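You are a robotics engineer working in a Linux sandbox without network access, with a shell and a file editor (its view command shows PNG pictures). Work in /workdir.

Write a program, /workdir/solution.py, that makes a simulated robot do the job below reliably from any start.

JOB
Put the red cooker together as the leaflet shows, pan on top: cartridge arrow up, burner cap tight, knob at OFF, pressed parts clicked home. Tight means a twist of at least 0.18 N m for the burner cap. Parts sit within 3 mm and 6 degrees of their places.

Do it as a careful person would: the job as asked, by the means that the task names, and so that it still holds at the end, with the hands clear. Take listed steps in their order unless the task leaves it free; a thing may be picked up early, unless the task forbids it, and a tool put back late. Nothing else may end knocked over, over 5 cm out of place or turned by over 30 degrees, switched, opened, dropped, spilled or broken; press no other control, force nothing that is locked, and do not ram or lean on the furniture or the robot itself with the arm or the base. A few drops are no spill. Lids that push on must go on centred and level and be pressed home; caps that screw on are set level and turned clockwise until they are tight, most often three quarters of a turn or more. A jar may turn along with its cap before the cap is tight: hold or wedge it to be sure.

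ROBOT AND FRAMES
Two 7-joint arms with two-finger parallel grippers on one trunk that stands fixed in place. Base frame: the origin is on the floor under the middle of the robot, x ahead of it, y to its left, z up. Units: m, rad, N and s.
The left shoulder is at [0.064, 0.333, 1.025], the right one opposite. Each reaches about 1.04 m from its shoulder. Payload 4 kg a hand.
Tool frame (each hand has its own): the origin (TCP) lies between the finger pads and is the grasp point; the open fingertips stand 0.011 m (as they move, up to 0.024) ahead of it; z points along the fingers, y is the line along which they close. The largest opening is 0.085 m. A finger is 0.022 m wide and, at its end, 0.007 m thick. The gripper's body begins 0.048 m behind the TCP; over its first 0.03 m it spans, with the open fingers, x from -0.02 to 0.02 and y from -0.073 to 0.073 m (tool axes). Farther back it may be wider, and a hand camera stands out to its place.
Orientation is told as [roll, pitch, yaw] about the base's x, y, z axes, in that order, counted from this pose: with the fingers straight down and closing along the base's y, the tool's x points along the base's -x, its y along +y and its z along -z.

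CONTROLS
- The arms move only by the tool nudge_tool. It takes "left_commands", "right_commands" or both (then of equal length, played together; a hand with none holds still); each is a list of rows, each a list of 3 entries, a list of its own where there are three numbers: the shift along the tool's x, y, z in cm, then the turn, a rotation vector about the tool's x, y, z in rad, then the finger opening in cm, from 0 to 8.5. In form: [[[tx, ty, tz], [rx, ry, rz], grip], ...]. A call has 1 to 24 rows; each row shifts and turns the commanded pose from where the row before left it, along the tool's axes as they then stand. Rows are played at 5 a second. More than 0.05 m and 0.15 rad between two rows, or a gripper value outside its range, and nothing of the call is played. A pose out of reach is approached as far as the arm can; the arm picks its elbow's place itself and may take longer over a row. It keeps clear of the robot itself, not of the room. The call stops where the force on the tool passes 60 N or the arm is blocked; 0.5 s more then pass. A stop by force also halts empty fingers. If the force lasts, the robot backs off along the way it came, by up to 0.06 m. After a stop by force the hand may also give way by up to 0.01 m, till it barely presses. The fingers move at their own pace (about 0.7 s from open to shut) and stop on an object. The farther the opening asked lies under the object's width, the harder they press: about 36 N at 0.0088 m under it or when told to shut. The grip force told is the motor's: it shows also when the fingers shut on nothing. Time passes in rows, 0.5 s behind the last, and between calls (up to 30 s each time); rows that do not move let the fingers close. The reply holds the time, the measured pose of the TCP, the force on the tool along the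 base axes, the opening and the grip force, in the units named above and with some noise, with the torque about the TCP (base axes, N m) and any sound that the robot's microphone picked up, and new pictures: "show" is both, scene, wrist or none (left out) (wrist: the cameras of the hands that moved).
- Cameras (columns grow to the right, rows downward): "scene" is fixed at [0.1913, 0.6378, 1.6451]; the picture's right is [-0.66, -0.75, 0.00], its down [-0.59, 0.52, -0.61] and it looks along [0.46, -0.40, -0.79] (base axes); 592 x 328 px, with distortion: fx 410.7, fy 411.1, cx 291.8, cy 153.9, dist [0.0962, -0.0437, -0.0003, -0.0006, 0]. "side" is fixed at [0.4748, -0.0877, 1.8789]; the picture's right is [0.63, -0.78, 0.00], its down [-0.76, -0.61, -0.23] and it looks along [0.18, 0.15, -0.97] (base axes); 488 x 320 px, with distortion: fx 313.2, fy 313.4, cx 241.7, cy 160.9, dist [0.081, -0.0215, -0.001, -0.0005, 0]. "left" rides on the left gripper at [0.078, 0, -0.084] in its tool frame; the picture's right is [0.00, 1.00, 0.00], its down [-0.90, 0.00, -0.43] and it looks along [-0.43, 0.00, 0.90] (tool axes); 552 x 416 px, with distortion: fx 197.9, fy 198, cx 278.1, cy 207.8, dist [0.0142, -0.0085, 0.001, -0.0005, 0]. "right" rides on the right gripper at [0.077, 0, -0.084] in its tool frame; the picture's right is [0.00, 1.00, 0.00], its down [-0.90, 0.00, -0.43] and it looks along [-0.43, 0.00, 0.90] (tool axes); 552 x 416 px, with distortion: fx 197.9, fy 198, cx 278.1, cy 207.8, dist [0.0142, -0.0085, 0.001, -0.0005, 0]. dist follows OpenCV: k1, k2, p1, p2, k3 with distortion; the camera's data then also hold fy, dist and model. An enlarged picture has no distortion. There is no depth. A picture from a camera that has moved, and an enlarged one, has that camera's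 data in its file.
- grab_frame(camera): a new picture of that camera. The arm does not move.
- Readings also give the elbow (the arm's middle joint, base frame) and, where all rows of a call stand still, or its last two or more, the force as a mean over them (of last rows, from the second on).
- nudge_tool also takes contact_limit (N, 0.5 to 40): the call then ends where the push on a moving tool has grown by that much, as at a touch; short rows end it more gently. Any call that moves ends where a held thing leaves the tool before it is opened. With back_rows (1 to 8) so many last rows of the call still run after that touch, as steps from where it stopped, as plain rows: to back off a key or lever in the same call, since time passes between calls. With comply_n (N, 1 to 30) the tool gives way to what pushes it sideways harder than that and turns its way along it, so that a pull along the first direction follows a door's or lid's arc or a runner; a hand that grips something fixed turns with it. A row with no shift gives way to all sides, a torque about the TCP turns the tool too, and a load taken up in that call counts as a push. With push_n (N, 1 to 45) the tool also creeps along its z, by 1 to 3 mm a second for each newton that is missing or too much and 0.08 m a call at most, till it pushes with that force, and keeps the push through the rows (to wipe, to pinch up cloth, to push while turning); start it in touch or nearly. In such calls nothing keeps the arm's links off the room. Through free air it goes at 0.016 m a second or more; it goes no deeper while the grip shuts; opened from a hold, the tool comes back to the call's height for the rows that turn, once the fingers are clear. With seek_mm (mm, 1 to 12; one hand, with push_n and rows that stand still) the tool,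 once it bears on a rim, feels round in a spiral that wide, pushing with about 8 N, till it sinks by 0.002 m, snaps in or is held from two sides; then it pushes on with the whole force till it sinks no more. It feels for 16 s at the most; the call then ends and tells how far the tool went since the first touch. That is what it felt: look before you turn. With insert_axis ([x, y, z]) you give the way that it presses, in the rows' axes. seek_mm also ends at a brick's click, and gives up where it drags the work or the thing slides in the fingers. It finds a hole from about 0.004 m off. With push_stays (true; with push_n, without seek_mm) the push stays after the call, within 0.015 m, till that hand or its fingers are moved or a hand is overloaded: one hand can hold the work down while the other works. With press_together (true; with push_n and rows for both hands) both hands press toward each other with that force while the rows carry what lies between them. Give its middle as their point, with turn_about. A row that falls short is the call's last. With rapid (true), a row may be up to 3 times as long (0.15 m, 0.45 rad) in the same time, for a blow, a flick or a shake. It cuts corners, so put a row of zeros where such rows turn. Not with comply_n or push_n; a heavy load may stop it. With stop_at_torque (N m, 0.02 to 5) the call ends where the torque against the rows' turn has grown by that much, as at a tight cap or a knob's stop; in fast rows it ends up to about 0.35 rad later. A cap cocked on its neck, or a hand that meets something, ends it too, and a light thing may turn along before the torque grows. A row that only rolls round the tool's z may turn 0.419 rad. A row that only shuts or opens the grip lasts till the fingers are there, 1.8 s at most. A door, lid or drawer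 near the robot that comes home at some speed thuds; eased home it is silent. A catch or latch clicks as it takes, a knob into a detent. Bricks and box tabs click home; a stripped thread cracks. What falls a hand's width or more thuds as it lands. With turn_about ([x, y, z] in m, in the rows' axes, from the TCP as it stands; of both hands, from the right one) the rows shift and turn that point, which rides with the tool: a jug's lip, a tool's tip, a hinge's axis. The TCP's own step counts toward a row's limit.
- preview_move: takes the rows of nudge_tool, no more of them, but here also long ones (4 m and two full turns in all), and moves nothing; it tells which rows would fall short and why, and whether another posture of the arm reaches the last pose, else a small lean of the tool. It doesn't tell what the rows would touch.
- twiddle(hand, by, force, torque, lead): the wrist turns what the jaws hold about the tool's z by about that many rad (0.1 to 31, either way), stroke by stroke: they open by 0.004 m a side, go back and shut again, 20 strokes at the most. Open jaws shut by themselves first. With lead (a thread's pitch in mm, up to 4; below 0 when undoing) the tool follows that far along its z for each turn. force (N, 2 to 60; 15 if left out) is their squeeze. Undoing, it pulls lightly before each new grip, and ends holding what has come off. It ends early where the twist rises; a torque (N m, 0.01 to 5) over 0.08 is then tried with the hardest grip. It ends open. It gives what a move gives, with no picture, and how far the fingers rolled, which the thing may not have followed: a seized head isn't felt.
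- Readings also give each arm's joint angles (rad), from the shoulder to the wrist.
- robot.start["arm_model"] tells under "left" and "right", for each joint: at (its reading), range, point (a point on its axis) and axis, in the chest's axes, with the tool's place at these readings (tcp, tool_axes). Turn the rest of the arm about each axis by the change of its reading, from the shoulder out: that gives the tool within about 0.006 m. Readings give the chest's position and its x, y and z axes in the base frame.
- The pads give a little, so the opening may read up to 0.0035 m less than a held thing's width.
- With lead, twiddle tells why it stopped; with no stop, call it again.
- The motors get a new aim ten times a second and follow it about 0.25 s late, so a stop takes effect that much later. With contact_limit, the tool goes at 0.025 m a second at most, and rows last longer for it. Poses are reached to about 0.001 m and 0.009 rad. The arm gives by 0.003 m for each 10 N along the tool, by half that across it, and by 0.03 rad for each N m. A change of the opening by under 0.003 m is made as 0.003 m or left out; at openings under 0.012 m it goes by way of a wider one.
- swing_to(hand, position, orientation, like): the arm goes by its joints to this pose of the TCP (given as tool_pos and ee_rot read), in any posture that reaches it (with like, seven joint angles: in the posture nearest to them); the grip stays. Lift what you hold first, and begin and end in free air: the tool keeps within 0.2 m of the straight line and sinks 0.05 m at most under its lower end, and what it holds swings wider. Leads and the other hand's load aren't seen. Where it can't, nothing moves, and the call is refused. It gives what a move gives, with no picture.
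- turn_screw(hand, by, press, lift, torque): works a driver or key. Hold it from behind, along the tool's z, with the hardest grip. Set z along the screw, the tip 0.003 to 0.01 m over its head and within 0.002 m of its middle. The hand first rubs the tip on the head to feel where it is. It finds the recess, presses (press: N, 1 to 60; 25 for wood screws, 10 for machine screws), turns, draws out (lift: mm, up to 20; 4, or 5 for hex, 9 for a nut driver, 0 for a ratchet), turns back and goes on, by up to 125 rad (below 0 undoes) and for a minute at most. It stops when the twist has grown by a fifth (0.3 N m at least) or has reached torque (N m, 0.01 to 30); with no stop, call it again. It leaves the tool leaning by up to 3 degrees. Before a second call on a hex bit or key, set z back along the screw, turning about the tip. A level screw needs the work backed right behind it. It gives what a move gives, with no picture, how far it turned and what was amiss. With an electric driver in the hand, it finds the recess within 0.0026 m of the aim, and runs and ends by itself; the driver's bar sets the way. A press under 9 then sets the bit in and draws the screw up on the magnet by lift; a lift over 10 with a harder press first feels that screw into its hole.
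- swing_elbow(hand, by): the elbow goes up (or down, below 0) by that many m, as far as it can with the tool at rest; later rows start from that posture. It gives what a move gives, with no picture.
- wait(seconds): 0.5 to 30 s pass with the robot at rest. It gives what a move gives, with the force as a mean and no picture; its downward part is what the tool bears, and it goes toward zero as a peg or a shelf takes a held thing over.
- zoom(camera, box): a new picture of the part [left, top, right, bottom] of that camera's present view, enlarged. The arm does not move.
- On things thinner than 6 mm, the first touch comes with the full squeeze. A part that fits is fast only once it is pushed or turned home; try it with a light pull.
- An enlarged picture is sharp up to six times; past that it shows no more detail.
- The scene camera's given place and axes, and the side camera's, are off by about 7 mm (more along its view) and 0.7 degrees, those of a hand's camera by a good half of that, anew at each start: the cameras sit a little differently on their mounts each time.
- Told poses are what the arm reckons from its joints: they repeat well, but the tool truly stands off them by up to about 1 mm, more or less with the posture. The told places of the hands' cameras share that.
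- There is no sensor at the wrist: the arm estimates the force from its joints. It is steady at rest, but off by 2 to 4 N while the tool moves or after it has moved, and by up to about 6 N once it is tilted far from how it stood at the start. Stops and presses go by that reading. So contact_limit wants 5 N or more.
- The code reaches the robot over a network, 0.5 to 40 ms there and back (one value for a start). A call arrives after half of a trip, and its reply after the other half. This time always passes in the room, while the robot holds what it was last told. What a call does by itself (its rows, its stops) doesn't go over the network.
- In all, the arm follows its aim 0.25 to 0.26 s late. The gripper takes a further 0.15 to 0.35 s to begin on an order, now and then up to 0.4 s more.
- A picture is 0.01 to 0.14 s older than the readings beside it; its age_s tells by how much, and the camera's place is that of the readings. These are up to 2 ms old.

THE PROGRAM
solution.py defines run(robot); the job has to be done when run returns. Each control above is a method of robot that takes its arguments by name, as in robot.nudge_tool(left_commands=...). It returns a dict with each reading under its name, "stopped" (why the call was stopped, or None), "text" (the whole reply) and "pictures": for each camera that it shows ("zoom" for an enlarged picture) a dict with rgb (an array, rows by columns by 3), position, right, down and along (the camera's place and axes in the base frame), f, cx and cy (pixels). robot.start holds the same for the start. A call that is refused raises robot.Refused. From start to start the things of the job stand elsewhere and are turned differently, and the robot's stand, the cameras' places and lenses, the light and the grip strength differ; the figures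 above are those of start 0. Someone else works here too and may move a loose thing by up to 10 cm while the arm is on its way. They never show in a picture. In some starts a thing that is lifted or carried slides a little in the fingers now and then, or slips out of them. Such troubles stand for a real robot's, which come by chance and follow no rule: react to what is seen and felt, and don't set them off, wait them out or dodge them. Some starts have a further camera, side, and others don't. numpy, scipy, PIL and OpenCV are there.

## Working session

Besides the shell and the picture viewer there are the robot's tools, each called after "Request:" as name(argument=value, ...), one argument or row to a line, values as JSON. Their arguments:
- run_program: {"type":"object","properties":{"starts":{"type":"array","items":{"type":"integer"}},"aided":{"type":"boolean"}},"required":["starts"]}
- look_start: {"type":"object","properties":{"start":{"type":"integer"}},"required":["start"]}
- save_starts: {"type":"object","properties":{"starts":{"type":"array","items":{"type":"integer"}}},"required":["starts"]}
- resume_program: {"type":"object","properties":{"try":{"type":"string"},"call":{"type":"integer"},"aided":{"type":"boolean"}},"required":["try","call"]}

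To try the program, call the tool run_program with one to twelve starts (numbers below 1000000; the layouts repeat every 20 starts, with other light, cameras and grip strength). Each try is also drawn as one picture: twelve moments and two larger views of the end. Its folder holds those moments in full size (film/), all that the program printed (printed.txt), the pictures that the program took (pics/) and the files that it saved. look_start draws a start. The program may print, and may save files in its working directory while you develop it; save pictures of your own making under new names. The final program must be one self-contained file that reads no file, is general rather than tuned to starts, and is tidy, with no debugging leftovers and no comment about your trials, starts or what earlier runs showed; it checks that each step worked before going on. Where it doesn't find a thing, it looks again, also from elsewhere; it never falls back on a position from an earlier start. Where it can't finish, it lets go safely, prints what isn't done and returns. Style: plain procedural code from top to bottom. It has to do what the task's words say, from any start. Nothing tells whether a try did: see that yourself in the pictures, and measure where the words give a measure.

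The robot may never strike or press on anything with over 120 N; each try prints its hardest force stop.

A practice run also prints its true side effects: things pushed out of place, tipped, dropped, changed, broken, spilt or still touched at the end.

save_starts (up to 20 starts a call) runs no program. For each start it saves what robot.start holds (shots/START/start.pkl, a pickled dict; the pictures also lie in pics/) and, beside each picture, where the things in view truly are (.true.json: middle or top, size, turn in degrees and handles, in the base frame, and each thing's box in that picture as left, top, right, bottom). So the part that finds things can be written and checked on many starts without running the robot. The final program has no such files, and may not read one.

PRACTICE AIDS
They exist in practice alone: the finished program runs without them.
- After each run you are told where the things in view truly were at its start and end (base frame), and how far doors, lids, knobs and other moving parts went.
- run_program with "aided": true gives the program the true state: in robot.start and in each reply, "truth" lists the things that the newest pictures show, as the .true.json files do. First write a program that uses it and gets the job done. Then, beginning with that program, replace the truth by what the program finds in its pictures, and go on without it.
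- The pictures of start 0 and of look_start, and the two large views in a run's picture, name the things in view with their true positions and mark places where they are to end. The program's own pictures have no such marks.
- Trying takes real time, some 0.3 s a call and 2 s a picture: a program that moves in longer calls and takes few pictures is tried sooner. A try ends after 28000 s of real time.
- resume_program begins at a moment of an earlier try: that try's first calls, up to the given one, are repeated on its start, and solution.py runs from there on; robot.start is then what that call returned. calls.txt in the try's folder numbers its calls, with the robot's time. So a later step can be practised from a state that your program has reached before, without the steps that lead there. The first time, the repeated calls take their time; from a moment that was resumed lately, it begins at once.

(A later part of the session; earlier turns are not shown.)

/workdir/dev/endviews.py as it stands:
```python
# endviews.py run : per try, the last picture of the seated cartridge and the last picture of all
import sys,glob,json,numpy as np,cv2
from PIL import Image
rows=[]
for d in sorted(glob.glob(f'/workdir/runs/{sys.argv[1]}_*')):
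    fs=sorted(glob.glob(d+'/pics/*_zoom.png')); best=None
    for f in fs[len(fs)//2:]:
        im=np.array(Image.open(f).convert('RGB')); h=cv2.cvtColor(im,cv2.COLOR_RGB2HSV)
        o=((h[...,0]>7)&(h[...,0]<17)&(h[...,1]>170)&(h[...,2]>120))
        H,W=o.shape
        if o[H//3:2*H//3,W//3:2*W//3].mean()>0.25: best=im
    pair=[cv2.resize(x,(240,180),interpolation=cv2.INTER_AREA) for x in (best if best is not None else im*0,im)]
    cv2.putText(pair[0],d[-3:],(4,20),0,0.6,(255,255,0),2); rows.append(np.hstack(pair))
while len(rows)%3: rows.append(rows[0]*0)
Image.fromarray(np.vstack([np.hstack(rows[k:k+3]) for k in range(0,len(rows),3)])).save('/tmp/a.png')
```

```bash
cd /workdir; cmp solution.py runs/048_start372/solution.py && echo "solution.py is the file that was tried"; grep -c "open(\|pickle\|truth\|CONF" solution.py; for d in runs/048_*; do echo ${d: -3} twiddles $(grep -c twiddle $d/calls.txt) $(grep -o "The [a-z0-9 ]* has left" $d/printed.txt | tr '\n' ';'); done; python3 dev/endviews.py 048
```

```text
solution.py is the file that was tried
0
372 twiddles 13
373 twiddles 13
374 twiddles 13 The cap has left;
375 twiddles 13
376 twiddles 13
377 twiddles 13
378 twiddles 13
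379 twiddles 13
380 twiddles 13
386 twiddles 13
389 twiddles 13
391 twiddles 13 The cap has left;The hood has left;
```

View /tmp/a.png

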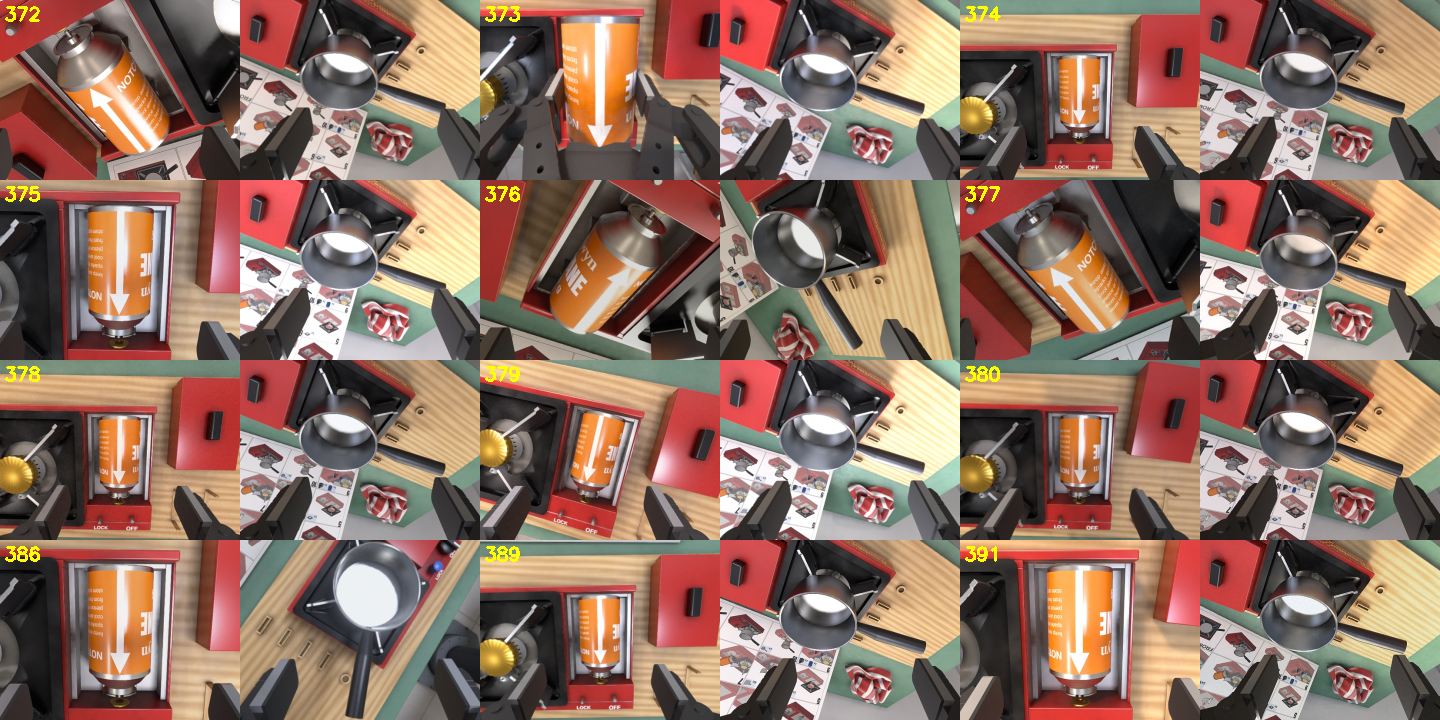

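```bash
cd /workdir && cmp solution.py /tmp/solution_048.py && echo identical && python3 -m py_compile solution.py && echo compiles && wc -l solution.py && grep -nE "open\(|pickle|truth|imwrite|np\.load|np\.save" solution.py; ls -d /workdir/*/ | tail -8
```

```text
identical
compiles
1967 solution.py
/workdir/dev/
/workdir/pics/
/workdir/runs/
/workdir/shots/
/workdir/src/
/workdir/st/
/workdir/start0/
/workdir/v/
```

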